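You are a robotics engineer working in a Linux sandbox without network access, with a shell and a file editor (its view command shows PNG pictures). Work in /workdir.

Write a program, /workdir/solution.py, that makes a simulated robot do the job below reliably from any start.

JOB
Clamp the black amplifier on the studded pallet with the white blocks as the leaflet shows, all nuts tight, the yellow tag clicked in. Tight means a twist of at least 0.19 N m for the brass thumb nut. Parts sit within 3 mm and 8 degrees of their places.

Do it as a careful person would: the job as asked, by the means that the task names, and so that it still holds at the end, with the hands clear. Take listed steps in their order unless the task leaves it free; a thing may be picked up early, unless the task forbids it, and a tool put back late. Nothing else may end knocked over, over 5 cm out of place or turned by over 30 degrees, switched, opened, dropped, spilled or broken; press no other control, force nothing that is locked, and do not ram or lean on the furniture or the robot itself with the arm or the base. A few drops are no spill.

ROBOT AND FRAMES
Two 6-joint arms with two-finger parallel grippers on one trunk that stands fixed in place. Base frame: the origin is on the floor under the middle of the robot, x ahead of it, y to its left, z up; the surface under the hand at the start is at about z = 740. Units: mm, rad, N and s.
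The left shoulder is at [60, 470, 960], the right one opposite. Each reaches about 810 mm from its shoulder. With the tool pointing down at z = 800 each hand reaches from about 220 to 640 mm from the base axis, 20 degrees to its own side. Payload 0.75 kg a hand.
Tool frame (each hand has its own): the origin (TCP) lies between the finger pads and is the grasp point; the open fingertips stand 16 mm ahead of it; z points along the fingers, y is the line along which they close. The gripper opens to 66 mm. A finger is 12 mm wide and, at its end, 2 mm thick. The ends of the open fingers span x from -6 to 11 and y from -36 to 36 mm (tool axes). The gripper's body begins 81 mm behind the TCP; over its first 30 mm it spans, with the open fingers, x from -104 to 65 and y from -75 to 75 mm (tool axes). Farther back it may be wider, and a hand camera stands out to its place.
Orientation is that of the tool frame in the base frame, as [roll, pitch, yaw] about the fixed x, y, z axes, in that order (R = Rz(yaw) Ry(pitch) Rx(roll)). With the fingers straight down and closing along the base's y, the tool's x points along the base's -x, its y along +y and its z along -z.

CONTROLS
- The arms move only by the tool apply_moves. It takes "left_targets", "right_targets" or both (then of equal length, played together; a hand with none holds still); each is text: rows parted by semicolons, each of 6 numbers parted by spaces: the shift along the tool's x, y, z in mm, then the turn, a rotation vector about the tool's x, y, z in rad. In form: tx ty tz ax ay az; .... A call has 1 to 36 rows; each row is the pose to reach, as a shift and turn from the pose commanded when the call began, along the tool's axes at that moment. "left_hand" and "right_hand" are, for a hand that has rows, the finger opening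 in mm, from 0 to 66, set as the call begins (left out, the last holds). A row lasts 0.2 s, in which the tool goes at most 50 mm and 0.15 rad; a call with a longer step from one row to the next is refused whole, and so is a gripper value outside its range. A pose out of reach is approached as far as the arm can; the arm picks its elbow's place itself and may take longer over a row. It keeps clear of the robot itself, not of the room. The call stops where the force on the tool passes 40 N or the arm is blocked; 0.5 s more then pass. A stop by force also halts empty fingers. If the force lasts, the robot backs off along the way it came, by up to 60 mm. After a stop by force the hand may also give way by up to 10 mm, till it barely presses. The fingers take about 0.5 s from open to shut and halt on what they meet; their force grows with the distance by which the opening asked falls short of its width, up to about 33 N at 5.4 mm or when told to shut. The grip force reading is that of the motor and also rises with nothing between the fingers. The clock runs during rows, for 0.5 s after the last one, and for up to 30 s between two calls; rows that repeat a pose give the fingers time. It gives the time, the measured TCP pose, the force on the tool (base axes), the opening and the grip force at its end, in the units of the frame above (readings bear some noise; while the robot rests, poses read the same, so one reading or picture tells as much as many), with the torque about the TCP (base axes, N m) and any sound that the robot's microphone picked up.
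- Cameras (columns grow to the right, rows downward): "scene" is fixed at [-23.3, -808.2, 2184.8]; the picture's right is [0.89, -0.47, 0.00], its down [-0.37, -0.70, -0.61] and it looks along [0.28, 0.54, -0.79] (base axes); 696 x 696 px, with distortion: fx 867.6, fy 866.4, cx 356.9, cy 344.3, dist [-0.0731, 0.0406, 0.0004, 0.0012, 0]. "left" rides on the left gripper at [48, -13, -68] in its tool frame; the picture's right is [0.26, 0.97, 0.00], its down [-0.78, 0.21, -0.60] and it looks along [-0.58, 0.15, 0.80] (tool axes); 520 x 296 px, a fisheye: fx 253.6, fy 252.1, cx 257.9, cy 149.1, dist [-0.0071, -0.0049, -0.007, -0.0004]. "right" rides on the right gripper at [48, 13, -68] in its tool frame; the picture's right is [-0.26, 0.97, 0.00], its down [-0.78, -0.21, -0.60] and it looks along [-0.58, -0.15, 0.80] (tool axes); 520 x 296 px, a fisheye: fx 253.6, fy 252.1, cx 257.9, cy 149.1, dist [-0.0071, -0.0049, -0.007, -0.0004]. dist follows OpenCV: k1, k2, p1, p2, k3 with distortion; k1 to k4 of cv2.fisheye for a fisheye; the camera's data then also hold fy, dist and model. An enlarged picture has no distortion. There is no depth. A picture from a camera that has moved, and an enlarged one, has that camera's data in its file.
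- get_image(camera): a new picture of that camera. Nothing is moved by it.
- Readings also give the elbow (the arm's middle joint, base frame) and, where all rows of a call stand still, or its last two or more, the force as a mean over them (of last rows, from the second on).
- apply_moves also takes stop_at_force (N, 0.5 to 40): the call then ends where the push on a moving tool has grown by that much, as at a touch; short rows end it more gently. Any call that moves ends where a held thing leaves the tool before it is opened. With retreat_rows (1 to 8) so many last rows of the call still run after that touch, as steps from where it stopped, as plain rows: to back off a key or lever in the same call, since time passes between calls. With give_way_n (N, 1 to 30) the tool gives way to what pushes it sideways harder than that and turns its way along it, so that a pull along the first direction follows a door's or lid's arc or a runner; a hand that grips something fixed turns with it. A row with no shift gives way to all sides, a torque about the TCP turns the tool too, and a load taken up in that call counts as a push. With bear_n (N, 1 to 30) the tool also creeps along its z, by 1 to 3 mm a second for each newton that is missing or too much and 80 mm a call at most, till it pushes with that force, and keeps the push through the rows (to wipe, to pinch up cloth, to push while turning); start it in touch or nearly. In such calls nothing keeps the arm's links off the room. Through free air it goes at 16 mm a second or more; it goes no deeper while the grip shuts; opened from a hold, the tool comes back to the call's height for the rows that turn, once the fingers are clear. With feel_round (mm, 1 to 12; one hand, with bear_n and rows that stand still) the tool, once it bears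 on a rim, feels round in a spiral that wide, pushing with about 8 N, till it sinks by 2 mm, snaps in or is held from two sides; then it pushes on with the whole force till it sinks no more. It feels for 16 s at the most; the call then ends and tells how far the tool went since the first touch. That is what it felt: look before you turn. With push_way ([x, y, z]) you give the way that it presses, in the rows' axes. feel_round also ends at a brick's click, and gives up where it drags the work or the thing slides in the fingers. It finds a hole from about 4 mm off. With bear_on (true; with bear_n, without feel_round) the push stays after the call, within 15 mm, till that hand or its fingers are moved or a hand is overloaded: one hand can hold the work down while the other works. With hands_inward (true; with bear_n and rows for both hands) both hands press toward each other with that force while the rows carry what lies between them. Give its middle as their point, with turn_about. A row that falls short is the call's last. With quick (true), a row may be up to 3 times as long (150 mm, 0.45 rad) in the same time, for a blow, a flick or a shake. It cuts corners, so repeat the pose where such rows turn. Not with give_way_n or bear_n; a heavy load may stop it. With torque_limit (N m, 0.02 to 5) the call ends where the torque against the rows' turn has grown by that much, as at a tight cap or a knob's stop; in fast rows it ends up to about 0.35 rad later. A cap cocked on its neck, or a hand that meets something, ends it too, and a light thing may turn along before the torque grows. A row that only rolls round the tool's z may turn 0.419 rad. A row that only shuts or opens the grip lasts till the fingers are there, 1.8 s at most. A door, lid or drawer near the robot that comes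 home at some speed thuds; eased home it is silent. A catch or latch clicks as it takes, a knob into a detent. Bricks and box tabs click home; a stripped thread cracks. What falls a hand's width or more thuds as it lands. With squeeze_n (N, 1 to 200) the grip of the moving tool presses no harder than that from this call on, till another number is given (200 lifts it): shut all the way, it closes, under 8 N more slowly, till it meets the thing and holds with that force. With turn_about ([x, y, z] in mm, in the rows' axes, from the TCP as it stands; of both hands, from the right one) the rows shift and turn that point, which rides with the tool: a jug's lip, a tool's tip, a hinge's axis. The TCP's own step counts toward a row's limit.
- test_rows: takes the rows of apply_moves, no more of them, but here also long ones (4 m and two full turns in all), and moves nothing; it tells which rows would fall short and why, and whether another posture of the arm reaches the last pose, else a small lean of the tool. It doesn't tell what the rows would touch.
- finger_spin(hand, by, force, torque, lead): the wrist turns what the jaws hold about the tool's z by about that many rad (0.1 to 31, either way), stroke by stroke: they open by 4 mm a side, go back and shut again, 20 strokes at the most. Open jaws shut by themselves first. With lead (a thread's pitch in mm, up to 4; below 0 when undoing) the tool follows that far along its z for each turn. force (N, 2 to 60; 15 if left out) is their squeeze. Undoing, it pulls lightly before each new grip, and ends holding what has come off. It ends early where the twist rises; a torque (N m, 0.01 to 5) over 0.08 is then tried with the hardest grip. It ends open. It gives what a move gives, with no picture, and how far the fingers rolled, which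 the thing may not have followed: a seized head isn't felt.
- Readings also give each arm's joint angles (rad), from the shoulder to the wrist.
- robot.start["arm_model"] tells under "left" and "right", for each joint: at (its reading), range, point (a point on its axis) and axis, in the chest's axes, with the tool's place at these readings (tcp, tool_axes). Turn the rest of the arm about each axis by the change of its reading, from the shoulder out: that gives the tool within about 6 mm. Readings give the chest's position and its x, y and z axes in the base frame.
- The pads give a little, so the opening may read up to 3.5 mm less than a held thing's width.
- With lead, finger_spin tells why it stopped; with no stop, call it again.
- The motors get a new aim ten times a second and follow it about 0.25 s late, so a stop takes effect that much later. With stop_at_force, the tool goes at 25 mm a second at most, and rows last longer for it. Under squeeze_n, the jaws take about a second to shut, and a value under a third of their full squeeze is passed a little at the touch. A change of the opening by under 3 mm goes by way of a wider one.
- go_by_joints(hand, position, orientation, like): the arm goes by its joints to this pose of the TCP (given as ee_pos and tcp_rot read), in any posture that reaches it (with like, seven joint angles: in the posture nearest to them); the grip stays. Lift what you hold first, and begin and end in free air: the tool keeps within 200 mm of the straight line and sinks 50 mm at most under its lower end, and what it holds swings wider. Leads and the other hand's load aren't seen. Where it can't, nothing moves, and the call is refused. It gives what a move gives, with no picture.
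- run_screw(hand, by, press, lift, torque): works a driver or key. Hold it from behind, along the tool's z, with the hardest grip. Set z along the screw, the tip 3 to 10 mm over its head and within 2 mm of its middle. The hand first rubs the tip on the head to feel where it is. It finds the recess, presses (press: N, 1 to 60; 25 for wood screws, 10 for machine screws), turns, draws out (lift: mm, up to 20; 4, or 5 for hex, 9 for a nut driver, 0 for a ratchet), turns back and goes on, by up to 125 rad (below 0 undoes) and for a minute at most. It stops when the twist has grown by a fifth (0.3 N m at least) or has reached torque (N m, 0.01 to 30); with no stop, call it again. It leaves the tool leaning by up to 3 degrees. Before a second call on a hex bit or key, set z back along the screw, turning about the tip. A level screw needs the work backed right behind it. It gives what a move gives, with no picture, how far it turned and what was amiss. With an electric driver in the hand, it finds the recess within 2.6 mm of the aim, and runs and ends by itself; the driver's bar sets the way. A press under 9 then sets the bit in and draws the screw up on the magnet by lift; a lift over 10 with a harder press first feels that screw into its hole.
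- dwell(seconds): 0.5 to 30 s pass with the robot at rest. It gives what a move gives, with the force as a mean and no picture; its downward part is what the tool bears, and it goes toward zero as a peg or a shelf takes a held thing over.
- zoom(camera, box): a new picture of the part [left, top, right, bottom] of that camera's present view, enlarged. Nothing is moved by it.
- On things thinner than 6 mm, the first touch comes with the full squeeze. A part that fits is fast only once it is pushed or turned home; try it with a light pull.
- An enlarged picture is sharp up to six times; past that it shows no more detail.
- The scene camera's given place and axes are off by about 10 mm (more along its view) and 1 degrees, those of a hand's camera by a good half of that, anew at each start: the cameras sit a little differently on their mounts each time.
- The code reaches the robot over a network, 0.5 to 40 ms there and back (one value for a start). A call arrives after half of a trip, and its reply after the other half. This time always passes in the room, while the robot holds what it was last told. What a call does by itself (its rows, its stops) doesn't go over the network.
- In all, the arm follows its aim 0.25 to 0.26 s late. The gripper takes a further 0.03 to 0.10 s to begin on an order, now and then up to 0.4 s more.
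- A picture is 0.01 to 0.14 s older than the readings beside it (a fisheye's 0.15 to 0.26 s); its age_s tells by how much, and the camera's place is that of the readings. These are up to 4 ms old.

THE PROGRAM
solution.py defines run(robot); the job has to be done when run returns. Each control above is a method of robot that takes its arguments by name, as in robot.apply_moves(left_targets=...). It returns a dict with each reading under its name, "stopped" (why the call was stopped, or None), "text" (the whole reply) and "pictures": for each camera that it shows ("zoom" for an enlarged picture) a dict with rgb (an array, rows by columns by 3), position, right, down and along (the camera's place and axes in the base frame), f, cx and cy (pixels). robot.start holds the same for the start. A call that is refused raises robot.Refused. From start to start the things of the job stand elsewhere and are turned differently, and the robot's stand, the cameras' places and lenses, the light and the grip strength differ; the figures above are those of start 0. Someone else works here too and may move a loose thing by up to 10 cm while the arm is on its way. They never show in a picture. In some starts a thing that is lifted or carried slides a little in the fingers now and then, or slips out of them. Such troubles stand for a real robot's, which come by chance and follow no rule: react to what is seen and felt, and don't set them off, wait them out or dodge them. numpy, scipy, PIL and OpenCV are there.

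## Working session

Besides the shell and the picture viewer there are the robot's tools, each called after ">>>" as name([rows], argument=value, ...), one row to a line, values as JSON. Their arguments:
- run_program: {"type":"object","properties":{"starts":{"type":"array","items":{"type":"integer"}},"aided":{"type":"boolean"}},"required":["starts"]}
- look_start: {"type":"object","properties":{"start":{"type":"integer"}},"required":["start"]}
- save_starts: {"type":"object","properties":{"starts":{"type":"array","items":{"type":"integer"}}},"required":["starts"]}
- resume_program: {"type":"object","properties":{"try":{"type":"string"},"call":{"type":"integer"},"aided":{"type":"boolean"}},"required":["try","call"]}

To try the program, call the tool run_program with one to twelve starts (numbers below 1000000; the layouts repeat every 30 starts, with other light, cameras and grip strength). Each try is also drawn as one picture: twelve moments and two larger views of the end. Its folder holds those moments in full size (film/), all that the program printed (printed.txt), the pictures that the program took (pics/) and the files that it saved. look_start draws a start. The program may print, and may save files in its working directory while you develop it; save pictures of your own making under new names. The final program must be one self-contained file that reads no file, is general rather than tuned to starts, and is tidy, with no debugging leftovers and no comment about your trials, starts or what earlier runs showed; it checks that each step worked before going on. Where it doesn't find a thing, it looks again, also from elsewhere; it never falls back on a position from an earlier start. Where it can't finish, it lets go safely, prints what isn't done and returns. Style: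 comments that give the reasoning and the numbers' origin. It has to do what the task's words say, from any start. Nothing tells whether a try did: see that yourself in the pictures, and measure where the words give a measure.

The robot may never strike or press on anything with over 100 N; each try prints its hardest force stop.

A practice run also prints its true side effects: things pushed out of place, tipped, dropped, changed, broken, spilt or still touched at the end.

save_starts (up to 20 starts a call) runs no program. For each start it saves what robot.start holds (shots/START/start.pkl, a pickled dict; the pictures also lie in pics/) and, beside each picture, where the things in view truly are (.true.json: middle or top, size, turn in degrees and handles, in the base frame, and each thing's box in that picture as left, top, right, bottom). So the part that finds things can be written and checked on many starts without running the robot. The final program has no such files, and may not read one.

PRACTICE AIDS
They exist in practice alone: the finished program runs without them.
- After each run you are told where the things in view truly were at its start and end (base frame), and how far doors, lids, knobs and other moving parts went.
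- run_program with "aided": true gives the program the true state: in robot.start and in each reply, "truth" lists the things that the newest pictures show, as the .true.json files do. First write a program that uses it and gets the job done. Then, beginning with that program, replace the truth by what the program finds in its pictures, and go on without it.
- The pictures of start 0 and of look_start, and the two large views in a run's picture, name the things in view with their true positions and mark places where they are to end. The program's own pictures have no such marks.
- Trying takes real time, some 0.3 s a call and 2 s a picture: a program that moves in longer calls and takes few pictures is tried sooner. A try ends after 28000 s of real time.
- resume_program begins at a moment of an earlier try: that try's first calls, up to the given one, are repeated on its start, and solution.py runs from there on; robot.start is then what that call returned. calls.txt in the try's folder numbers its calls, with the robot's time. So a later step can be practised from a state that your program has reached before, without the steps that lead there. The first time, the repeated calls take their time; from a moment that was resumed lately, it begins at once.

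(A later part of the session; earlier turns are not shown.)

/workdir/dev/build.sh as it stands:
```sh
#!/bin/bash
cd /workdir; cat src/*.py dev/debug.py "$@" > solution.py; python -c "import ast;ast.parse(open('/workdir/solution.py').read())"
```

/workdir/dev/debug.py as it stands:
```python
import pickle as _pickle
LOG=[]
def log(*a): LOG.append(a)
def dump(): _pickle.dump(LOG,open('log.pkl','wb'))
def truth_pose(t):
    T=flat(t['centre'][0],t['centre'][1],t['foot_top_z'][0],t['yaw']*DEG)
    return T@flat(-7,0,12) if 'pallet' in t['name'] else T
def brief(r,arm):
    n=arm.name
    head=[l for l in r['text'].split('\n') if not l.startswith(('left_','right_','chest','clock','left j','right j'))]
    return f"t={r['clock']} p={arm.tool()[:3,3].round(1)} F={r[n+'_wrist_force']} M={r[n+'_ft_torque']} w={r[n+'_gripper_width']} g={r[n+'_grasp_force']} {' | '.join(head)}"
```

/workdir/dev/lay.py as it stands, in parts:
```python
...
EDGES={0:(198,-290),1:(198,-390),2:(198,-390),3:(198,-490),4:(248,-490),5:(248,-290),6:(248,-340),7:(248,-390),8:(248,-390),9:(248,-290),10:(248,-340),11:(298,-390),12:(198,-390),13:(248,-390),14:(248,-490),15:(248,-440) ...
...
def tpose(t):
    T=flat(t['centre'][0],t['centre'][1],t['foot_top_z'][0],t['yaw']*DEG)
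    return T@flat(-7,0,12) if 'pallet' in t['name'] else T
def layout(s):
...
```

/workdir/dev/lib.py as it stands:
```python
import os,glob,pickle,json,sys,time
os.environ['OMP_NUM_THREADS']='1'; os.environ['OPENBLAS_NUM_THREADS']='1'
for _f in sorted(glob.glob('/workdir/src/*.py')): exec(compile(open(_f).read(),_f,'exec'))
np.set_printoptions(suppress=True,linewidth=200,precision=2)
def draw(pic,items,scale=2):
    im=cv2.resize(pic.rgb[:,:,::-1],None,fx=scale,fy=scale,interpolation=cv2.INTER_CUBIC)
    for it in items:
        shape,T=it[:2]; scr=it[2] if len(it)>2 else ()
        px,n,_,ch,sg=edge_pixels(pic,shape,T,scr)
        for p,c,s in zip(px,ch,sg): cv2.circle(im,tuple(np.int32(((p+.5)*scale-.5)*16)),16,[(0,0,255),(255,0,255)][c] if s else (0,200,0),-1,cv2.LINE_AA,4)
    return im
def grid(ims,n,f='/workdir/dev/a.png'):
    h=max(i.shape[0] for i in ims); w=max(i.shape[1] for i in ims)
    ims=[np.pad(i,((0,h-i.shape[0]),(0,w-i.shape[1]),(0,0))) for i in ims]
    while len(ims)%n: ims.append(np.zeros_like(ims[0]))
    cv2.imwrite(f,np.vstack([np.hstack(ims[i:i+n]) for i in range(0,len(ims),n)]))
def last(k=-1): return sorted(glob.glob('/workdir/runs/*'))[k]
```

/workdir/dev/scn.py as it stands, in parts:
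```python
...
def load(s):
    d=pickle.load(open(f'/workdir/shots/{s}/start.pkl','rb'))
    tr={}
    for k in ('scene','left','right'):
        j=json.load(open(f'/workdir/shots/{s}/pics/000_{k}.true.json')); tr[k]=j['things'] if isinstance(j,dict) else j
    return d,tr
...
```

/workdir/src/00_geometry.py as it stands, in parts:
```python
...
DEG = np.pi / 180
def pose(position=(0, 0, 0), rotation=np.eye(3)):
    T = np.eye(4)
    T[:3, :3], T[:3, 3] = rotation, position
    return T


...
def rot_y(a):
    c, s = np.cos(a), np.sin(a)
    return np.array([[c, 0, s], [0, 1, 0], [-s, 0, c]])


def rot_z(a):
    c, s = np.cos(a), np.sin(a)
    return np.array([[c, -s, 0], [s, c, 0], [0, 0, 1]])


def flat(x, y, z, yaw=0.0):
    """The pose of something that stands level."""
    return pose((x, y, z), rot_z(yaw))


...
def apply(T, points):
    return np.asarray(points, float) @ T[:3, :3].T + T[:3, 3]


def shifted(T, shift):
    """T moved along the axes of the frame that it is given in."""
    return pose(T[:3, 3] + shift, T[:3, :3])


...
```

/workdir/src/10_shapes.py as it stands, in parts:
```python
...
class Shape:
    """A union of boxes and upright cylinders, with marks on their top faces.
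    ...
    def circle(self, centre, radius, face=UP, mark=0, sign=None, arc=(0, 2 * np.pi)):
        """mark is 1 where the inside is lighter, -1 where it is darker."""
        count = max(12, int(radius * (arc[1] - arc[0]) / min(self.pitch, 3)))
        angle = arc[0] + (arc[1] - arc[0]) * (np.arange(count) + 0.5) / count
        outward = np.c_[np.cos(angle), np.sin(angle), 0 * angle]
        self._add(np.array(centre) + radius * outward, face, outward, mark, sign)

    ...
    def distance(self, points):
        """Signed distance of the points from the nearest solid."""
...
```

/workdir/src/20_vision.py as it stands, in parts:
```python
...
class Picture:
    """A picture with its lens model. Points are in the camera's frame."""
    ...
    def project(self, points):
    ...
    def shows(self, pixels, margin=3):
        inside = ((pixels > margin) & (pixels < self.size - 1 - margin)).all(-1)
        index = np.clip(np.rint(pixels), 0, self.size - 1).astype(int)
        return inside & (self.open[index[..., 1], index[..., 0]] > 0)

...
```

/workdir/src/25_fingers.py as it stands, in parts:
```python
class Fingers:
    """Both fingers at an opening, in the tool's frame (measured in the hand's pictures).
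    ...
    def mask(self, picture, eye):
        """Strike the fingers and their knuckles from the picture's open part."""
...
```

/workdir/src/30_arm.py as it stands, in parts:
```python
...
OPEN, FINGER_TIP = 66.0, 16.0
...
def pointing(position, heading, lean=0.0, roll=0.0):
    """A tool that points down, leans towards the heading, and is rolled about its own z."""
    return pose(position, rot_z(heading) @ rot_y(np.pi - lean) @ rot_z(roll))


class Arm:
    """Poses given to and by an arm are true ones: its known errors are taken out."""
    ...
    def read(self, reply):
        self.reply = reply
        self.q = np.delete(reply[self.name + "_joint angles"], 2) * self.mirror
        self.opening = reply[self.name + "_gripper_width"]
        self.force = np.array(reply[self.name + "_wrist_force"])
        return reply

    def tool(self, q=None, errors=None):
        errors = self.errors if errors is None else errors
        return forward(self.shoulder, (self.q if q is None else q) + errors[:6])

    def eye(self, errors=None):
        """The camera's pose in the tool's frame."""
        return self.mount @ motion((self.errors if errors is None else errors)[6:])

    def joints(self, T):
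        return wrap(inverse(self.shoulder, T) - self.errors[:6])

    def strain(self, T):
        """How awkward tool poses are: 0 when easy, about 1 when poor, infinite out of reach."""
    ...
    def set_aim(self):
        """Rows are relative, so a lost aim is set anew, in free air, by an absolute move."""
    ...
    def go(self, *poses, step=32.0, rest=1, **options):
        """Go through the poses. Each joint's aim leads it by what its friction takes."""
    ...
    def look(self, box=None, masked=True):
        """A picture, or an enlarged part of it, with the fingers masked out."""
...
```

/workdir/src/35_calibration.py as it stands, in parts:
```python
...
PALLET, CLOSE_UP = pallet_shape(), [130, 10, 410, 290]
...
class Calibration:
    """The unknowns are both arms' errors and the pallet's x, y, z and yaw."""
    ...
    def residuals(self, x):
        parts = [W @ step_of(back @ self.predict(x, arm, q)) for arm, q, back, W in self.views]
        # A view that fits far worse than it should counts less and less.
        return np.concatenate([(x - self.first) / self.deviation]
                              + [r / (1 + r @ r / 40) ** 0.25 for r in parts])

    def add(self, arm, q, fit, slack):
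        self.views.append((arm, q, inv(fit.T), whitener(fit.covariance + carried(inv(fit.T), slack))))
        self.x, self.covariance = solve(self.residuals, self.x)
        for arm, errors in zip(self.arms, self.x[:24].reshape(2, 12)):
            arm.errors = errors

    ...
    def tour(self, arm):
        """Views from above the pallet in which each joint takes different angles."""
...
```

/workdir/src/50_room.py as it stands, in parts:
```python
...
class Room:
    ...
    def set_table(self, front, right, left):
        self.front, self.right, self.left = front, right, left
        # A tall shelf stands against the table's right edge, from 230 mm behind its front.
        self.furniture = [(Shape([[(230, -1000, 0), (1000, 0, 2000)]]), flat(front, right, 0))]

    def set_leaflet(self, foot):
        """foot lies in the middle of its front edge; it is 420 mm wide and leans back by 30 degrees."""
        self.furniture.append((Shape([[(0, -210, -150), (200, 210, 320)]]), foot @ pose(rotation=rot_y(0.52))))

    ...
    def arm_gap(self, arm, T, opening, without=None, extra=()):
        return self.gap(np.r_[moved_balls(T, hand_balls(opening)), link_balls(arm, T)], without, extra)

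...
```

View /workdir/dev/a.png

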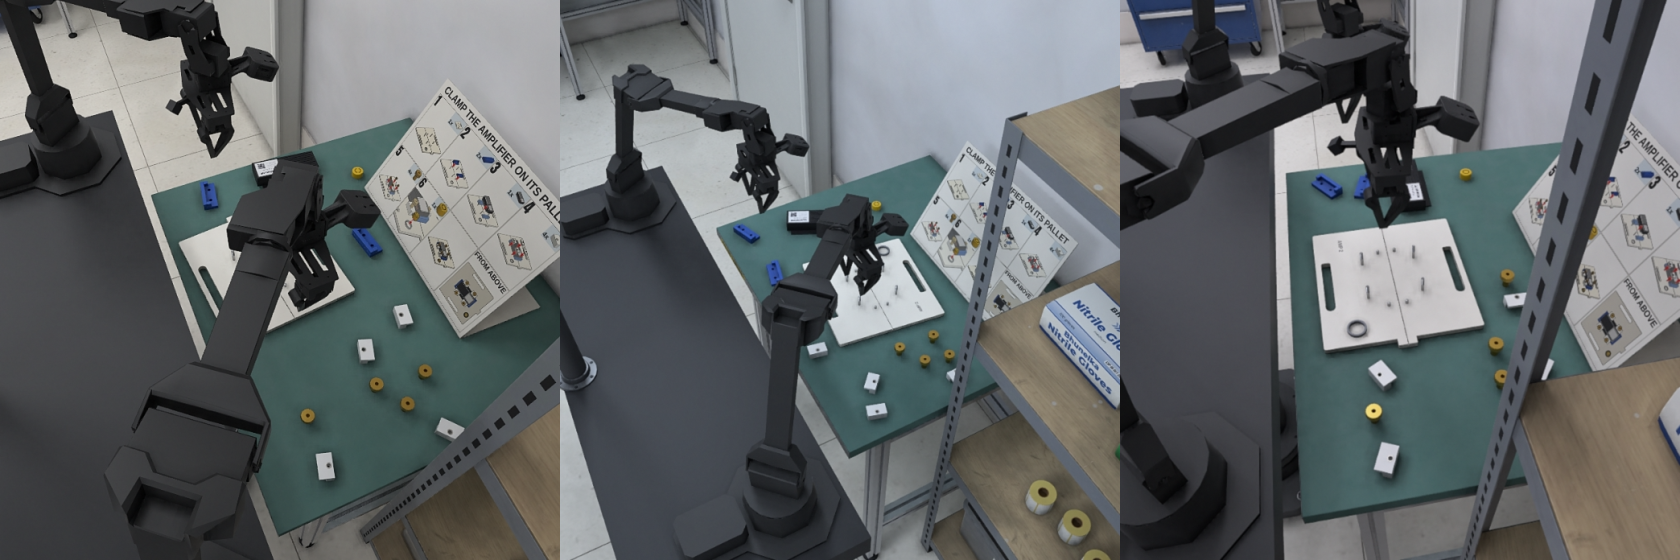

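```bash
cd /workdir/dev; python - <<'E'
s=open('../src/50_room.py').read()
s=s.replace('''        # A tall shelf stands against the table's right edge, from 230 mm behind its front.
        self.furniture = [(Shape([[(230, -1000, 0), (1000, 0, 2000)]]), flat(front, right, 0))]''','''        # A shelf's post stands against the table's right edge, 230 mm behind its front;
        # the shelf's boards lie well above and well below the table's top.
        shelf = Shape([[(228, -40, -700), (272, 0, 1200)], [(228, -900, 235), (1000, 0, 1200)]])
        self.furniture = [(shelf, flat(front, right, self.table))]''')
s=s.replace("leans back by 30 degrees","leans back by 35 degrees").replace("rot_y(0.52)","rot_y(35 * DEG)")
open('../src/50_room.py','w').write(s)
E
cat > t17.py <<'E'
from lay import *
room=layout(0); d,tr=load(0)
X,Y=np.meshgrid(np.arange(800,150,-5),np.arange(520,-520,-5),indexing='ij'); pts=np.dstack([X,Y,0*X+750.])
tot=np.zeros(X.shape); ims=[]
allp=np.array([p.T[:2,3] for s in range(30) for p in layout(s).parts]); print(allp.min(0),allp.max(0))
for A in room.arms:
  for r,hd,turn,lean in ((230,25,0,-15),(250,25,-10,12),(300,55,0,8)):
    h=-A.side*hd*DEG; T=pointing(A.shoulder+rot_z(h)@[r,0,110],h-A.side*turn*DEG,lean*DEG)
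    p=Picture(d['pictures'][A.name]); p.pose=T@A.eye(); Fingers(0).mask(p,A.eye())
    c=apply(inv(p.pose),pts); v=p.shows(p.project(c),8)&(norm(c,axis=-1)<800); tot+=v
    print(A.name,T[:3,3],A.joints(T),A.strain(T),room.arm_gap(A,T,0)); 
    if A.side<0: ims.append(np.dstack([v*200]*3).astype(np.uint8))
im=cv2.applyColorMap((tot*40).astype(np.uint8),cv2.COLORMAP_JET); im[tot==0]=0
for x,y in allp: cv2.circle(im,(int((520-y)/5),int((800-x)/5)),1,(255,255,255),-1)
grid(ims+[im],4)
E
python t17.py
```

```text
[ 267. -443.] [732. 427.]
left [ 268.45  372.8  1070.  ] [-0.44 -0.26  1.83  0.    1.82  0.  ] 0.10709206164376467 176.0
left [ 286.58  364.35 1070.  ] [-0.47 -0.5   2.02  0.04  1.41 -0.21] 0.06873853799139175 176.0
left [ 232.07  224.25 1070.  ] [-0.96 -0.29  1.85  0.    1.44  0.  ] 0.03046174197867106 176.0
right [ 268.45 -372.8  1070.  ] [ 0.44 -0.26  1.83  0.    1.82  0.  ] 0.10709206164376467 -10.291212240212076
right [ 286.58 -364.35 1070.  ] [ 0.47 -0.5   2.02 -0.04  1.41  0.21] 0.06873853799139175 16.98238097846189
right [ 232.07 -224.25 1070.  ] [ 0.96 -0.29  1.85  0.    1.44  0.  ] 0.03046174197867106 110.3499152799562
```

View /workdir/dev/a.png

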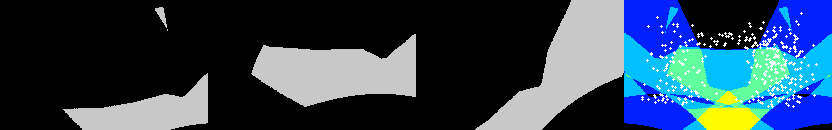

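```bash
cd /workdir/dev; sed -i 's/Fingers(0).mask/Fingers(66).mask/; s/for r,hd,turn,lean in .*/for r,hd,turn,lean in ((190,25,-10,-12),(190,25,-15,18),(280,45,-10,15),(300,55,10,0)):/; s/grid(ims+\[im\],4)/grid(ims+[im],5)/' t17.py; python t17.py
```

```text
[ 267. -443.] [732. 427.]
left [ 232.2  389.7 1070. ] [-0.41 -0.42  1.97 -0.03  1.8  -0.15] 0.06863403057145764 176.0
left [ 232.2  389.7 1070. ] [-0.56 -0.77  2.2   0.12  1.42 -0.38] 0.155679463543643 176.0
left [ 257.99  272.01 1070.  ] [-0.82 -0.43  1.98  0.06  1.33 -0.22] 0.10742132897339597 176.0
left [ 232.07  224.25 1070.  ] [-0.96 -0.2   1.75  0.    1.58  0.17] 3.935851766306985e-06 176.0
right [ 232.2 -389.7 1070. ] [ 0.41 -0.42  1.97  0.03  1.8   0.15] 0.06863403057145764 25.57223024204825
right [ 232.2 -389.7 1070. ] [ 0.56 -0.77  2.2  -0.12  1.42  0.38] 0.155679463543643 83.96038456587473
right [ 257.99 -272.01 1070.  ] [ 0.82 -0.43  1.98 -0.06  1.33  0.22] 0.10742132897339597 73.15521389455782
right [ 232.07 -224.25 1070.  ] [ 0.96 -0.2   1.75  0.    1.58 -0.17] 3.935851766306985e-06 108.56380598474729
```

View /workdir/dev/a.png

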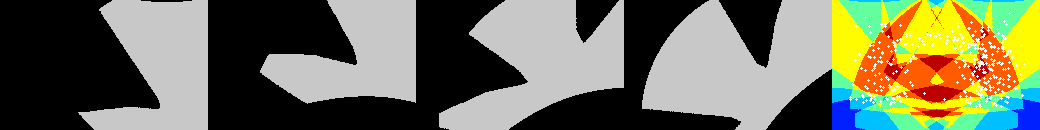

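```bash
cd /workdir/dev; cat > e6.py <<'E'
LOOKOUTS=((300,55,10,0),(280,45,-10,15),(190,25,-15,18),(190,25,-10,-12))
def lookout(A,r,hd,turn,lean):
    h=-A.side*hd*DEG; return pointing(A.shoulder+rot_z(h)@[r,0,110],h-A.side*turn*DEG,lean*DEG)
def park(A):
    A.go(lookout(A,180,20,0,0)@pose((0,0,60)),opening=OPEN)
def run(robot):
  try:
    arms=[Arm(robot,'left'),Arm(robot,'right')]
    tr={}
    def note(r):
        for t in r['truth']: tr[(t['name'],*t['centre'])]=t
    note(robot.start); log('start',{k:v for k,v in robot.start.items() if k!='pictures'})
    for a in arms:
        a.set_aim(); T=a.tool(); a.go(shifted(T,(min(0,230-T[0,3]),0,0))); park(a)
    a=arms[0]; a.go(lookout(a,*LOOKOUTS[0]),rest=4); log('first'); a.look(); note(robot.get_image(camera='left'))
    pal=[truth_pose(t) for t in tr.values() if 'pallet' in t['name']][0]
    cal=Calibration(arms,pal@flat(5,-5,0,.02))
    for a in arms: cal.tour(a); a.go(lookout(a,*LOOKOUTS[0]),rest=4); log('first'); a.look(); park(a)
    print('pallet',(cal.x[24:27]-pal[:3,3]).round(1).tolist(),'chi',round((cal.residuals(cal.x)**2).sum()),len(cal.views)); log('cal',cal.x)
    done=set()
    for a in arms:
        for L in LOOKOUTS:
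            a.go(lookout(a,*L),rest=4); log('survey'); p=a.look(); note(robot.get_image(camera=a.name))
            for k,t in tr.items():
                if k in done or max(t['size'])>200: continue
                c=apply(inv(p.pose),t['centre']); u=p.project(c); h=max(20,.8*max(t['size'])*254/norm(c))
                if norm(c)<620 and p.shows(u+h*.7*np.array([[0,0],[1,1],[1,-1],[-1,1],[-1,-1]])).all():
                    b=np.clip(np.r_[u-h,u+h],0,[519,295,519,295]).astype(int).tolist(); log('zoom',t,b); a.look(b); done.add(k)
        park(a)
    log('truth',list(tr.values())); print(len(done),len(tr),a.reply['clock'])
  finally: dump()
E
./build.sh dev/e6.py
```

```text
(no output)
```

>>> run_program(starts=[40,41,42,43,46,52,39,44], aided=true)

```text
start 40: the program ran to its end; ended at 180 s after 98 calls; force stops 0; side effects: none; picture: runs/018_start40/film.png
truly, at the start (base frame, mm): studded pallet middle [414.0, 46.0, 762.0], turned -86.0 degrees; blue rest middle [618.0, 148.0, 749.0], turned 133.0 degrees; blue rest middle [346.0, 299.0, 749.0], turned -7.0 degrees; black amplifier middle [574.0, 328.0, 754.0], turned 57.0 degrees; white clamp block middle [484.0, -254.0, 749.0], turned -142.0 degrees; white clamp block middle [406.0, -271.0, 749.0], turned 125.0 degrees; white clamp block middle [650.0, -228.0, 749.0], turned -100.0 degrees; white clamp block middle [324.0, -221.0, 749.0], turned -22.0 degrees; brass thumb nut middle [558.0, -198.0, 754.0], turned -111.0 degrees; brass thumb nut middle [586.0, -267.0, 754.0], turned -172.0 degrees; brass thumb nut middle [627.0, 42.0, 754.0], turned 45.0 degrees; brass thumb nut middle [630.0, -121.0, 754.0], turned 123.0 degrees; yellow code tag middle [421.0, 301.0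, 748.0], turned 8.0 degrees
truly, at the end (base frame, mm): studded pallet middle [414.0, 46.0, 762.0], turned -86.0 degrees; blue rest middle [618.0, 148.0, 749.0], turned 133.0 degrees; blue rest middle [346.0, 299.0, 749.0], turned -7.0 degrees; black amplifier middle [574.0, 328.0, 754.0], turned 57.0 degrees; white clamp block middle [484.0, -254.0, 749.0], turned -142.0 degrees; white clamp block middle [406.0, -271.0, 749.0], turned 125.0 degrees; white clamp block middle [650.0, -228.0, 749.0], turned -100.0 degrees; white clamp block middle [324.0, -221.0, 749.0], turned -22.0 degrees; brass thumb nut middle [558.0, -198.0, 754.0], turned -111.0 degrees; brass thumb nut middle [586.0, -267.0, 754.0], turned -172.0 degrees; brass thumb nut middle [627.0, 42.0, 754.0], turned 45.0 degrees; brass thumb nut middle [630.0, -121.0, 754.0], turned 123.0 degrees; yellow code tag middle [421.0, 301.0, 748.0], turned 8.0 degrees
pallet [6.5, 1.9, 0.7] chi 77 21
11 13 179.6

start 41: the program ran to its end; ended at 178 s after 97 calls; force stops 0; side effects: none; picture: runs/018_start41/film.png
truly, at the start (base frame, mm): studded pallet middle [498.0, -11.0, 762.0], turned -91.0 degrees; blue rest middle [364.0, 263.0, 749.0], turned 34.0 degrees; blue rest middle [444.0, 197.0, 749.0], turned 154.0 degrees; black amplifier middle [570.0, 239.0, 754.0], turned -107.0 degrees; white clamp block middle [386.0, -242.0, 749.0], turned 164.0 degrees; white clamp block middle [686.0, -176.0, 749.0], turned -104.0 degrees; white clamp block middle [602.0, -214.0, 749.0], turned -57.0 degrees; white clamp block middle [513.0, -233.0, 749.0], turned -138.0 degrees; brass thumb nut middle [682.0, -106.0, 754.0], turned 2.0 degrees; brass thumb nut middle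 [564.0, -333.0, 754.0], turned -165.0 degrees; brass thumb nut middle [455.0, -215.0, 754.0], turned 13.0 degrees; brass thumb nut middle [369.0, -369.0, 754.0], turned -153.0 degrees; yellow code tag middle [449.0, 317.0, 748.0], turned -41.0 degrees
truly, at the end (base frame, mm): studded pallet middle [498.0, -11.0, 762.0], turned -91.0 degrees; blue rest middle [364.0, 263.0, 749.0], turned 34.0 degrees; blue rest middle [444.0, 197.0, 749.0], turned 154.0 degrees; black amplifier middle [570.0, 239.0, 754.0], turned -107.0 degrees; white clamp block middle [386.0, -242.0, 749.0], turned 164.0 degrees; white clamp block middle [686.0, -176.0, 749.0], turned -104.0 degrees; white clamp block middle [602.0, -214.0, 749.0], turned -57.0 degrees; white clamp block middle [513.0, -233.0, 749.0], turned -138.0 degrees; brass thumb nut middle [682.0, -106.0, 754.0], turned 2.0 degrees; brass thumb nut middle [564.0, -333.0, 754.0], turned -165.0 degrees; brass thumb nut middle [455.0, -215.0, 754.0], turned 13.0 degrees; brass thumb nut middle [369.0, -369.0, 754.0], turned -153.0 degrees; yellow code tag middle [449.0, 317.0, 748.0], turned -41.0 degrees
pallet [-3.2, 2.0, -1.9] chi 107 22
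10 13 177.6

start 42: the program ran to its end; ended at 180 s after 98 calls; force stops 0; side effects: none; picture: runs/018_start42/film.png
truly, at the start (base frame, mm): studded pallet middle [364.0, 98.0, 762.0], turned 95.0 degrees; blue rest middle [321.0, 326.0, 749.0], turned 169.0 degrees; blue rest middle [594.0, 66.0, 749.0], turned -174.0 degrees; black amplifier middle [514.0, 330.0, 754.0], turned 173.0 degrees; white clamp block middle [533.0, -356.0, 749.0], turned -51.0 degrees; white clamp block middle [308.0, -325.0, 749.0], turned 73.0 degrees; white clamp block middle [571.0, -127.0, 749.0], turned -103.0 degrees; white clamp block middle [469.0, -164.0, 749.0], turned -110.0 degrees; brass thumb nut middle [484.0, -288.0, 754.0], turned 132.0 degrees; brass thumb nut middle [451.0, -235.0, 754.0], turned 147.0 degrees; brass thumb nut middle [315.0, -239.0, 754.0], turned -20.0 degrees; brass thumb nut middle [544.0, -248.0, 754.0], turned -142.0 degrees; yellow code tag middle [669.0, 255.0, 748.0], turned 43.0 degrees
truly, at the end (base frame, mm): studded pallet middle [364.0, 98.0, 762.0], turned 95.0 degrees; blue rest middle [321.0, 326.0, 749.0], turned 169.0 degrees; blue rest middle [594.0, 66.0, 749.0], turned -174.0 degrees; black amplifier middle [514.0, 330.0, 754.0], turned 173.0 degrees; white clamp block middle [533.0, -356.0, 749.0], turned -51.0 degrees; white clamp block middle [308.0, -325.0, 749.0], turned 73.0 degrees; white clamp block middle [571.0, -127.0, 749.0], turned -103.0 degrees; white clamp block middle [469.0, -164.0, 749.0], turned -110.0 degrees; brass thumb nut middle [484.0, -288.0, 754.0], turned 132.0 degrees; brass thumb nut middle [451.0, -235.0, 754.0], turned 147.0 degrees; brass thumb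 nut middle [315.0, -239.0, 754.0], turned -20.0 degrees; brass thumb nut middle [544.0, -248.0, 754.0], turned -142.0 degrees; yellow code tag middle [669.0, 255.0, 748.0], turned 43.0 degrees; box of nitrile gloves middle [621.0, -570.0, 1064.0], turned -90.0 degrees
pallet [-4.3, 0.1, 0.6] chi 99 22
11 14 180.4

start 43: the program ran to its end; ended at 177 s after 98 calls; force stops 0; side effects: none; picture: runs/018_start43/film.png
truly, at the start (base frame, mm): studded pallet middle [511.0, -9.0, 762.0], turned 83.0 degrees; blue rest middle [310.0, 322.0, 749.0], turned -160.0 degrees; blue rest middle [317.0, 147.0, 749.0], turned -13.0 degrees; black amplifier middle [493.0, 275.0, 754.0], turned 154.0 degrees; white clamp block middle [304.0, -126.0, 749.0], turned -11.0 degrees; white clamp block middle [344.0, -334.0, 749.0], turned -17.0 degrees; white clamp block middle [553.0, -338.0, 749.0], turned -179.0 degrees; white clamp block middle [371.0, -265.0, 749.0], turned 46.0 degrees; brass thumb nut middle [471.0, -218.0, 754.0], turned -14.0 degrees; brass thumb nut middle [561.0, -290.0, 754.0], turned 62.0 degrees; brass thumb nut middle [503.0, -276.0, 754.0], turned -6.0 degrees; brass thumb nut middle [560.0, -224.0, 754.0], turned 46.0 degrees; yellow code tag middle [677.0, 252.0, 748.0], turned 31.0 degrees
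truly, at the end (base frame, mm): studded pallet middle [511.0, -9.0, 762.0], turned 83.0 degrees; blue rest middle [310.0, 322.0, 749.0], turned -160.0 degrees; blue rest middle [317.0, 147.0, 749.0], turned -13.0 degrees; black amplifier middle [493.0, 275.0, 754.0], turned 154.0 degrees; white clamp block middle [304.0, -126.0, 749.0], turned -11.0 degrees; white clamp block middle [344.0, -334.0, 749.0], turned -17.0 degrees; white clamp block middle [553.0, -338.0, 749.0], turned -179.0 degrees; white clamp block middle [371.0, -265.0, 749.0], turned 46.0 degrees; brass thumb nut middle [471.0, -218.0, 754.0], turned -14.0 degrees; brass thumb nut middle [561.0, -290.0, 754.0], turned 62.0 degrees; brass thumb nut middle [503.0, -276.0, 754.0], turned -6.0 degrees; brass thumb nut middle [560.0, -224.0, 754.0], turned 46.0 degrees; yellow code tag middle [677.0, 252.0, 748.0], turned 31.0 degrees
pallet [-0.9, 0.1, 0.9] chi 110 22
11 13 177.1

start 46: the program ran to its end; ended at 174 s after 99 calls; force stops 0; side effects: none; picture: runs/018_start46/film.png
truly, at the start (base frame, mm): studded pallet middle [523.0, 12.0, 762.0], turned -89.0 degrees; blue rest middle [350.0, 220.0, 749.0], turned 178.0 degrees; blue rest middle [331.0, 58.0, 749.0], turned 132.0 degrees; black amplifier middle [459.0, 310.0, 754.0], turned 78.0 degrees; white clamp block middle [320.0, -123.0, 749.0], turned 116.0 degrees; white clamp block middle [567.0, -275.0, 749.0], turned -65.0 degrees; white clamp block middle [578.0, -198.0, 749.0], turned -13.0 degrees; white clamp block middle [642.0, -234.0, 749.0], turned 35.0 degrees; brass thumb nut middle [514.0, -251.0, 754.0], turned -130.0 degrees; brass thumb nut middle [480.0, -193.0, 754.0], turned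 -178.0 degrees; brass thumb nut middle [292.0, -65.0, 754.0], turned -84.0 degrees; brass thumb nut middle [351.0, -254.0, 754.0], turned 25.0 degrees; yellow code tag middle [638.0, 330.0, 748.0], turned 119.0 degrees
truly, at the end (base frame, mm): studded pallet middle [523.0, 12.0, 762.0], turned -89.0 degrees; blue rest middle [350.0, 220.0, 749.0], turned 178.0 degrees; blue rest middle [331.0, 58.0, 749.0], turned 132.0 degrees; black amplifier middle [459.0, 310.0, 754.0], turned 78.0 degrees; white clamp block middle [320.0, -123.0, 749.0], turned 116.0 degrees; white clamp block middle [567.0, -275.0, 749.0], turned -65.0 degrees; white clamp block middle [578.0, -198.0, 749.0], turned -13.0 degrees; white clamp block middle [642.0, -234.0, 749.0], turned 35.0 degrees; brass thumb nut middle [514.0, -251.0, 754.0], turned -130.0 degrees; brass thumb nut middle [480.0, -193.0, 754.0], turned -178.0 degrees; brass thumb nut middle [292.0, -65.0, 754.0], turned -84.0 degrees; brass thumb nut middle [351.0, -254.0, 754.0], turned 25.0 degrees; yellow code tag middle [638.0, 330.0, 748.0], turned 119.0 degrees
pallet [-3.0, 1.1, 0.1] chi 72 22
12 13 174.2

start 52: the program ran to its end; ended at 177 s after 98 calls; force stops 0; side effects: none; picture: runs/018_start52/film.png
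truly, at the start (base frame, mm): studded pallet middle [488.0, 32.0, 762.0], turned -178.0 degrees; blue rest middle [324.0, 368.0, 749.0], turned 127.0 degrees; blue rest middle [370.0, 279.0, 749.0], turned -38.0 degrees; black amplifier middle [533.0, 269.0, 754.0], turned -152.0 degrees; white clamp block middle [297.0, -150.0, 749.0], turned -76.0 degrees; white clamp block middle [332.0, -213.0, 749.0], turned -42.0 degrees; white clamp block middle [431.0, -184.0, 749.0], turned -90.0 degrees; white clamp block middle [304.0, -44.0, 749.0], turned -86.0 degrees; brass thumb nut middle [439.0, -243.0, 754.0], turned -98.0 degrees; brass thumb nut middle [572.0, -149.0, 754.0], turned -107.0 degrees; brass thumb nut middle [364.0, -270.0, 754.0], turned -2.0 degrees; brass thumb nut middle [489.0, -210.0, 754.0], turned -21.0 degrees; yellow code tag middle [679.0, 272.0, 748.0], turned 136.0 degrees
truly, at the end (base frame, mm): studded pallet middle [488.0, 32.0, 762.0], turned -178.0 degrees; blue rest middle [324.0, 368.0, 749.0], turned 127.0 degrees; blue rest middle [370.0, 279.0, 749.0], turned -38.0 degrees; black amplifier middle [533.0, 269.0, 754.0], turned -152.0 degrees; white clamp block middle [297.0, -150.0, 749.0], turned -76.0 degrees; white clamp block middle [332.0, -213.0, 749.0], turned -42.0 degrees; white clamp block middle [431.0, -184.0, 749.0], turned -90.0 degrees; white clamp block middle [304.0, -44.0, 749.0], turned -86.0 degrees; brass thumb nut middle [439.0, -243.0, 754.0], turned -98.0 degrees; brass thumb nut middle [572.0, -149.0, 754.0], turned -107.0 degrees; brass thumb nut middle [364.0, -270.0, 754.0], turned -2.0 degrees; brass thumb nut middle [489.0, -210.0, 754.0], turned -21.0 degrees; yellow code tag middle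 [679.0, 272.0, 748.0], turned 136.0 degrees
pallet [-1.9, 0.0, -0.5] chi 93 22
11 13 176.8

start 39: the program ran to its end; ended at 179 s after 97 calls; force stops 0; side effects: none; picture: runs/018_start39/film.png
truly, at the start (base frame, mm): studded pallet middle [438.0, 87.0, 762.0], turned -88.0 degrees; blue rest middle [304.0, 400.0, 749.0], turned -178.0 degrees; blue rest middle [643.0, 266.0, 749.0], turned -171.0 degrees; black amplifier middle [446.0, 351.0, 754.0], turned 61.0 degrees; white clamp block middle [348.0, -201.0, 749.0], turned -87.0 degrees; white clamp block middle [519.0, -243.0, 749.0], turned -121.0 degrees; white clamp block middle [489.0, -104.0, 749.0], turned -76.0 degrees; white clamp block middle [579.0, -176.0, 749.0], turned -72.0 degrees; brass thumb nut middle [294.0, -219.0, 754.0], turned 7.0 degrees; brass thumb nut middle [661.0, -230.0, 754.0], turned -46.0 degrees; brass thumb nut middle [560.0, -95.0, 754.0], turned 2.0 degrees; brass thumb nut middle [634.0, 15.0, 754.0], turned 97.0 degrees; yellow code tag middle [622.0, 128.0, 748.0], turned 58.0 degrees
truly, at the end (base frame, mm): studded pallet middle [438.0, 87.0, 762.0], turned -88.0 degrees; blue rest middle [304.0, 400.0, 749.0], turned -178.0 degrees; blue rest middle [643.0, 266.0, 749.0], turned -171.0 degrees; black amplifier middle [446.0, 351.0, 754.0], turned 61.0 degrees; white clamp block middle [348.0, -201.0, 749.0], turned -87.0 degrees; white clamp block middle [519.0, -243.0, 749.0], turned -121.0 degrees; white clamp block middle [489.0, -104.0, 749.0], turned -76.0 degrees; white clamp block middle [579.0, -176.0, 749.0], turned -72.0 degrees; brass thumb nut middle [294.0, -219.0, 754.0], turned 7.0 degrees; brass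 thumb nut middle [661.0, -230.0, 754.0], turned -46.0 degrees; brass thumb nut middle [560.0, -95.0, 754.0], turned 2.0 degrees; brass thumb nut middle [634.0, 15.0, 754.0], turned 97.0 degrees; yellow code tag middle [622.0, 128.0, 748.0], turned 58.0 degrees; box of nitrile gloves middle [671.0, -470.0, 1064.0], turned -90.0 degrees
pallet [-0.6, -3.0, -0.6] chi 69 22
10 14 179.1

start 44: the program ran to its end; ended at 179 s after 97 calls; force stops 0; side effects: none; picture: runs/018_start44/film.png
truly, at the start (base frame, mm): studded pallet middle [414.0, -64.0, 762.0], turned -88.0 degrees; blue rest middle [491.0, 128.0, 749.0], turned -92.0 degrees; blue rest middle [353.0, 208.0, 749.0], turned -21.0 degrees; black amplifier middle [674.0, 179.0, 754.0], turned -173.0 degrees; white clamp block middle [574.0, -429.0, 749.0], turned -158.0 degrees; white clamp block middle [401.0, -426.0, 749.0], turned -99.0 degrees; white clamp block middle [656.0, -163.0, 749.0], turned 109.0 degrees; white clamp block middle [378.0, -337.0, 749.0], turned 101.0 degrees; brass thumb nut middle [486.0, -364.0, 754.0], turned 108.0 degrees; brass thumb nut middle [391.0, -260.0, 754.0], turned -113.0 degrees; brass thumb nut middle [544.0, -338.0, 754.0], turned -154.0 degrees; brass thumb nut middle [630.0, -17.0, 754.0], turned 3.0 degrees; yellow code tag middle [387.0, 126.0, 748.0], turned 19.0 degrees
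truly, at the end (base frame, mm): studded pallet middle [414.0, -64.0, 762.0], turned -88.0 degrees; blue rest middle [491.0, 128.0, 749.0], turned -92.0 degrees; blue rest middle [353.0, 208.0, 749.0], turned -21.0 degrees; black amplifier middle [674.0, 179.0, 754.0], turned -173.0 degrees; white clamp block middle [574.0, -429.0, 749.0], turned -158.0 degrees; white clamp block middle [401.0, -426.0, 749.0], turned -99.0 degrees; white clamp block middle [656.0, -163.0, 749.0], turned 109.0 degrees; white clamp block middle [378.0, -337.0, 749.0], turned 101.0 degrees; brass thumb nut middle [486.0, -364.0, 754.0], turned 108.0 degrees; brass thumb nut middle [391.0, -260.0, 754.0], turned -113.0 degrees; brass thumb nut middle [544.0, -338.0, 754.0], turned -154.0 degrees; brass thumb nut middle [630.0, -17.0, 754.0], turned 3.0 degrees
pallet [-2.5, -1.9, 0.1] chi 68 22
10 13 179.3
```

```bash
cd /workdir/dev; cat > sv.py <<'E'
from lib import *
from debug import log
def data(s):
    L=pickle.load(open(glob.glob(f'/workdir/runs/*_start{s}/log.pkl')[0],'rb')); D=dict(first=[],survey=[],zoom=[]); tag=None
    R=type('R',(),{'start':L[0][1]})
    for l in L:
        if l[0] in('first','survey','zoom'): tag=l
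        elif l[0]=='truth': D['truth']=l[1]
        elif l[0]=='cal': D['cal']=l[1]
        elif l[0]=='look' and tag:
            A=Arm(R,l[1]); A.q,A.errors,A.opening=l[2:5]
            if tag[0]=='first': A.errors=np.zeros(12)
            p=Picture(l[5]); p.pose=A.tool()@A.eye(); Fingers(A.opening).mask(p,A.eye()); p.arm=A; p.tag=tag; D[tag[0]].append(p); tag=None
    return D
SS=[40,41,42,43,46,52,39,44]
if __name__=='__main__':
    D=data(42); grid([p.rgb[:,:,::-1]*(p.open[...,None]*.6+.4) for p in D['survey']+D['first'][:1]],3); print(D['zoom'][0].rgb.shape)
E
python sv.py
```

```text
(520, 520, 3)[ WARN:0@1.868] global loadsave.cpp:1063 imwrite_ Unsupported depth image for selected encoder is fallbacked to CV_8U.
```

View /workdir/dev/a.png

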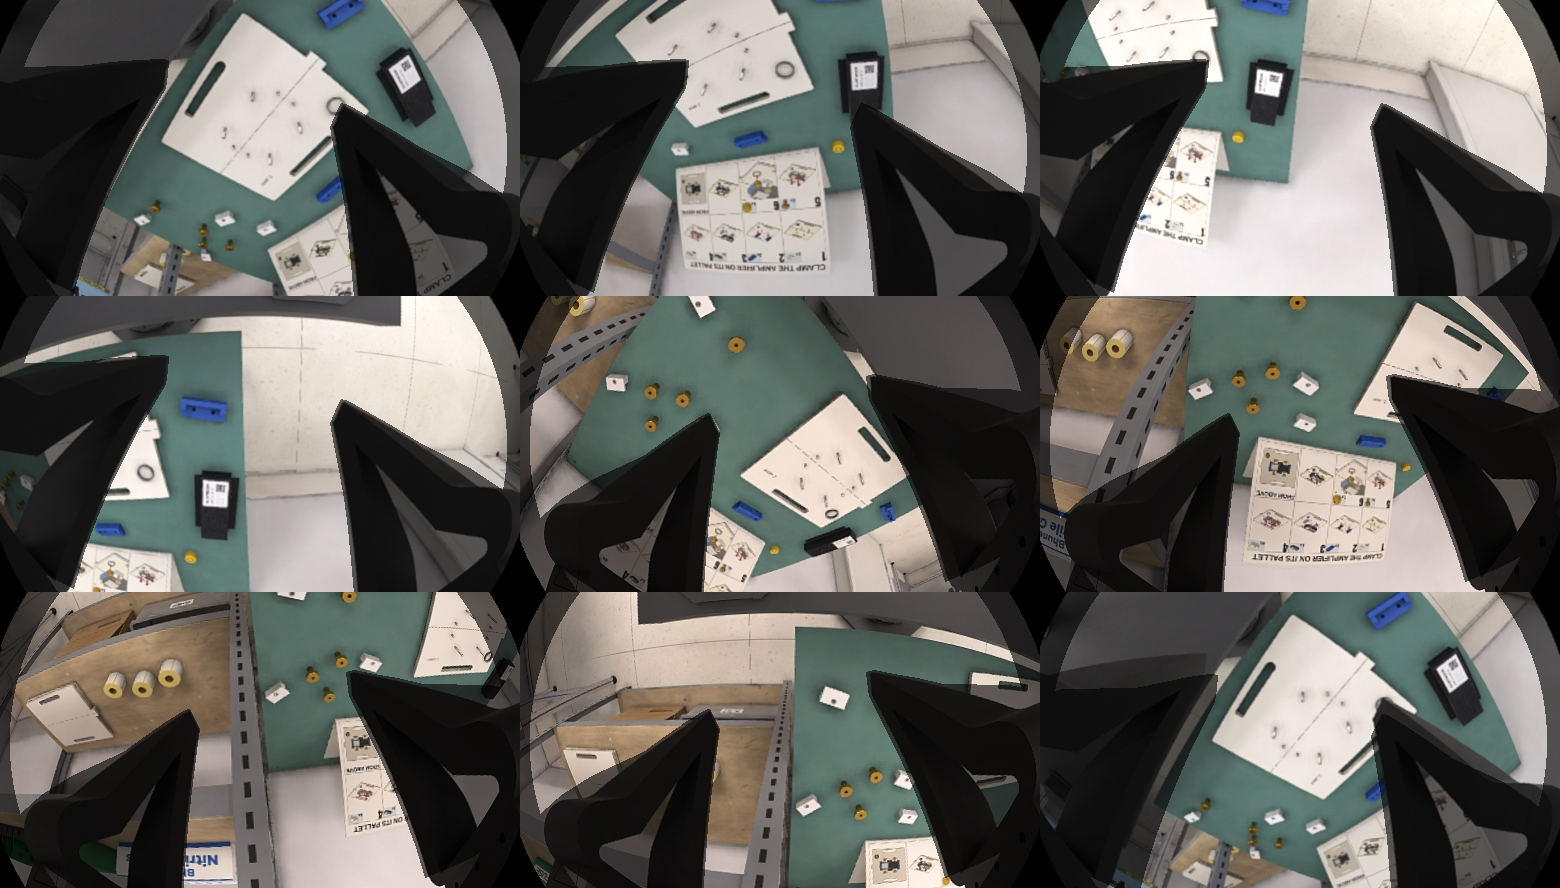

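```bash
cd /workdir/dev; cat > ../src/60_finding.py <<'E'
# ---------------------------------------------------------------------------
# Finding things by their colour on the green table.
# ---------------------------------------------------------------------------

def colours(picture):
    """Each pixel's class, 0 where the room isn't seen. Ratios of the channels tell
    them whatever the light: the table has about 0.6 as much red as green, the rests
    twice as much blue, brass and the tag a third; a colour cast is a tenth or so."""
    r, g, b = cv2.GaussianBlur(picture.rgb.astype(np.float32), (0, 0), 0.7).transpose(2, 0, 1) + 8
    green = (r < 0.8 * g) & (b > 0.65 * g) & (b < 1.25 * g)
    level = np.median(g[green]) if green.mean() > 0.02 else 0.55 * np.percentile(g, 90)
    classes = np.select([(b > 1.4 * g) & (b > 1.8 * r), (b < 0.62 * g) & (r > 0.9 * g), green & (g > 0.3 * level),
                         g > 0.62 * level], [BLUE, GOLD, GREEN, WHITE], BLACK)
    return classes.astype(np.uint8) * picture.open


CELL, CORNER, CELLS = 3.0, np.array([130.0, -600.0]), (260, 400)    # a grid over all that the arms reach
GRID = CORNER + CELL * np.moveaxis(np.indices(CELLS), 0, -1)


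def from_above(picture, height):
    """The picture's classes on the grid, as if all that it shows lay at this height."""
    points = apply(inv(picture.pose), np.dstack([GRID, np.full(CELLS, height)]))
    pixels = picture.project(points).astype(np.float32)
    return cv2.remap(colours(picture), pixels, None, cv2.INTER_NEAREST) * (picture.shows(pixels) & (points[..., 2] > 0))
E
cat > t18.py <<'E'
from sv import *
PAL=np.array([[60,0,60],[60,140,40],[255,255,255],[0,0,0],[255,80,0],[0,200,255]],np.uint8)
ims=[]
for s in SS:
    D=data(s); M=np.array([from_above(p,740) for p in D['survey']])
    votes=np.array([(M==c).sum(0) for c in range(6)]).astype(float); votes[0]=.1
    ims.append(PAL[votes.argmax(0)][::-1,::-1])
    g=[np.median((p.rgb[colours(p)==c]+8.),0) for p in D['survey'][::4] for c in (GREEN,WHITE)]
    print(s,[ (x/x[1]).round(2)[[0,2]].tolist()+[x[1]] for x in g])
grid(ims,4)
E
python t18.py
```

```text
40 [[0.74, 0.98, np.float64(104.0)], [1.01, 1.0, np.float64(156.0)], [0.75, 0.97, np.float64(116.0)], [1.02, 0.98, np.float64(141.0)]]
41 [[0.76, 0.94, np.float64(123.0)], [1.01, 0.97, np.float64(176.0)], [0.77, 0.94, np.float64(132.0)], [1.05, 0.93, np.float64(136.0)]]
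42 [[0.78, 0.96, np.float64(116.0)], [1.04, 0.98, np.float64(190.0)], [0.8, 0.93, np.float64(122.0)], [0.84, 0.93, np.float64(122.0)]]
43 [[0.74, 0.94, np.float64(99.0)], [1.02, 0.94, np.float64(130.0)], [0.79, 0.91, np.float64(101.0)], [0.88, 0.91, np.float64(103.0)]]
46 [[0.76, 0.94, np.float64(131.0)], [1.01, 0.96, np.float64(181.0)], [0.77, 0.95, np.float64(114.0)], [1.07, 0.96, np.float64(106.0)]]
52 [[0.76, 0.96, np.float64(135.0)], [1.01, 0.96, np.float64(192.0)], [0.73, 0.96, np.float64(132.0)], [1.03, 0.97, np.float64(127.0)]]
39 [[0.79, 0.92, np.float64(126.0)], [0.94, 0.93, np.float64(137.0)], [0.8, 0.92, np.float64(124.0)], [0.88, 0.91, np.float64(122.0)]]
44 [[0.79, 1.19, np.float64(80.0)], [0.92, 0.89, np.float64(132.0)], [0.78, 0.93, np.float64(115.0)], [1.05, 0.93, np.float64(147.0)]]
```

View /workdir/dev/a.png

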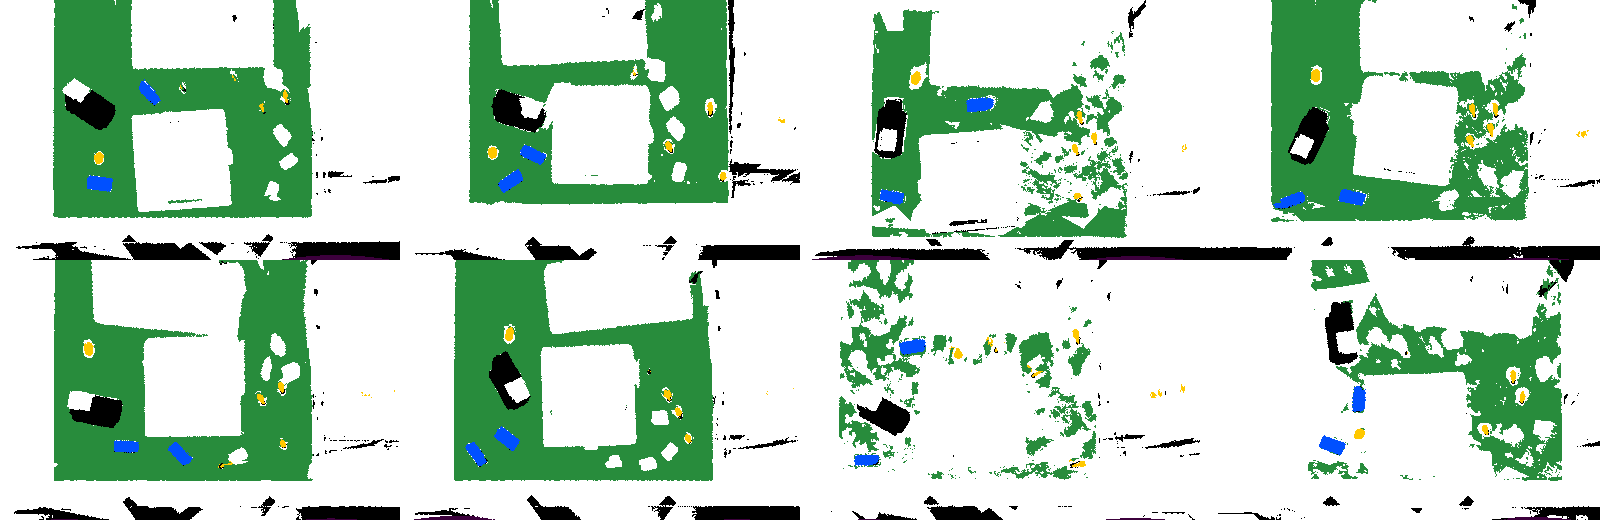

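```bash
cd /workdir/dev; cat > t19.py <<'E'
from sv import *
from lay import tpose,EDGES
def col(p,pts):
    c=apply(inv(p.pose),pts); u=p.project(c); ok=p.shows(u)&(c[:,2]>0)
    if ok.sum()<3: return None
    u=np.rint(u[ok]).astype(int); return p.rgb[u[:,1],u[:,0]]+4.
for s in SS:
    D=data(s); f,r=EDGES[s%30]; P=[tpose(t) for t in D['truth'] if 'pallet' in t['name'] and t['centre'][2]>750][0]
    tab=np.array([(x,y,740) for x in range(f+20,600,10) for y in range(r+20,r+760,10)],float); tab=tab[PALLET.distance(apply(inv(P),tab))>25]
    pal=apply(P,[(x,y,0) for x in range(-100,100,10) for y in range(-90,90,10)])
    for arm in (0,1):
        o=f'{s} {arm} '
        for p in D['survey'][4*arm:4*arm+4:3]:
            c=col(p,tab); w=col(p,pal); m=np.median(c,0); rg=c[:,0]/c[:,1]
            o+=f"| G {m[1]:.0f} rg {np.percentile(rg,10):.2f} {np.median(rg):.2f} {np.percentile(rg,75):.2f} bg {np.median(c[:,2]/c[:,1]):.2f} "
            if w is not None: w=np.median(w,0); o+=f"W {w[1]:.0f} {w[0]/w[1]:.2f} {w[2]/w[1]:.2f} "
        for k in ('nut','tag','rest','ampl'):
            v=[p.rgb[240:280,240:280].reshape(-1,3)+4. for p in D['zoom'] if k in p.tag[1]['name'] and p.arm.side==1-2*arm]
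            if v: m=np.percentile(np.vstack(v),50 if k!='ampl' else 20,axis=0); o+=f" {k} {m[1]:.0f} {m[0]/m[1]:.2f} {m[2]/m[1]:.2f}"
        print(o)
E
python t19.py
```

```text
40 0 | G 99 rg 0.72 0.73 0.74 bg 0.98 W 197 1.01 0.98 | G 95 rg 0.71 0.73 0.74 bg 0.98  tag 105 1.18 0.22 rest 63 0.59 2.00 ampl 16 0.94 1.12
40 1 | G 114 rg 0.73 0.75 0.76 bg 0.98 W 225 1.02 0.98 | G 117 rg 0.74 0.75 0.75 bg 0.97  nut 60 0.87 0.68
41 0 | G 114 rg 0.73 0.75 0.76 bg 0.94 W 226 1.02 0.95 | G 136 rg 0.73 0.75 0.95 bg 0.94  tag 168 1.21 0.24 rest 78 0.63 1.92 ampl 24 0.92 1.08
41 1 | G 128 rg 0.75 0.77 0.79 bg 0.94 W 249 1.04 0.95 | G 129 rg 0.76 0.77 0.78 bg 0.93  nut 88 1.25 0.48
42 0 | G 111 rg 0.75 0.77 0.78 bg 0.95 W 223 1.03 0.97 | G 119 rg 0.74 0.77 0.78 bg 0.96 W 244 1.03 0.96  rest 74 0.65 1.89 ampl 178 1.02 1.02
42 1 | G 116 rg 0.78 0.80 0.81 bg 0.93 W 229 1.07 0.94 | G 122 rg 0.78 0.80 0.81 bg 0.92  nut 118 1.36 0.44
43 0 | G 95 rg 0.72 0.74 0.76 bg 0.95 W 192 1.01 0.94 | G 91 rg 0.72 0.74 0.76 bg 0.95  rest 60 0.62 1.97 ampl 184 0.98 1.01
43 1 | G 95 rg 0.78 0.79 0.81 bg 0.91 W 201 1.08 0.91 | G 86 rg 0.78 0.79 0.81 bg 0.90 W 186 1.09 0.91  nut 53 1.06 0.40
46 0 | G 126 rg 0.74 0.75 0.77 bg 0.94 W 244 1.02 0.94 | G 122 rg 0.74 0.75 0.76 bg 0.94 W 238 1.03 0.95  nut 88 1.28 0.43 tag 158 1.22 0.25 rest 78 0.63 1.92 ampl 124 1.00 0.99
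46 1 | G 112 rg 0.75 0.77 0.78 bg 0.95 W 219 1.04 0.96 | G 113 rg 0.75 0.76 0.77 bg 0.95  nut 99 1.29 0.44
52 0 | G 127 rg 0.73 0.74 0.76 bg 0.96 W 246 1.01 0.96 | G 127 rg 0.72 0.74 0.75 bg 0.96 W 247 1.01 0.96  rest 92 0.63 1.91 ampl 39 0.97 1.05
52 1 | G 130 rg 0.72 0.74 0.75 bg 0.97 W 251 1.00 0.98 | G 143 rg 0.72 0.73 0.74 bg 0.96  nut 100 1.24 0.45
39 0 | G 114 rg 0.78 0.80 0.81 bg 0.92 W 224 1.06 0.94 | G 122 rg 0.78 0.80 0.81 bg 0.93 W 229 1.06 0.95  tag 149 1.26 0.20 rest 72 0.71 1.90 ampl 26 0.96 1.00
39 1 | G 122 rg 0.79 0.81 0.82 bg 0.91 W 235 1.06 0.93 | G 136 rg 0.79 0.80 0.82 bg 0.91  nut 109 1.34 0.42
44 0 | G 111 rg 0.84 0.85 0.87 bg 0.88 W 226 1.14 0.89 | G 108 rg 0.84 0.85 0.86 bg 0.88  tag 149 1.38 0.21 rest 73 0.66 1.86
44 1 | G 111 rg 0.77 0.78 0.79 bg 0.93 W 212 1.07 0.94 | G 106 rg 0.77 0.78 0.79 bg 0.93  nut 85 1.33 0.42
```

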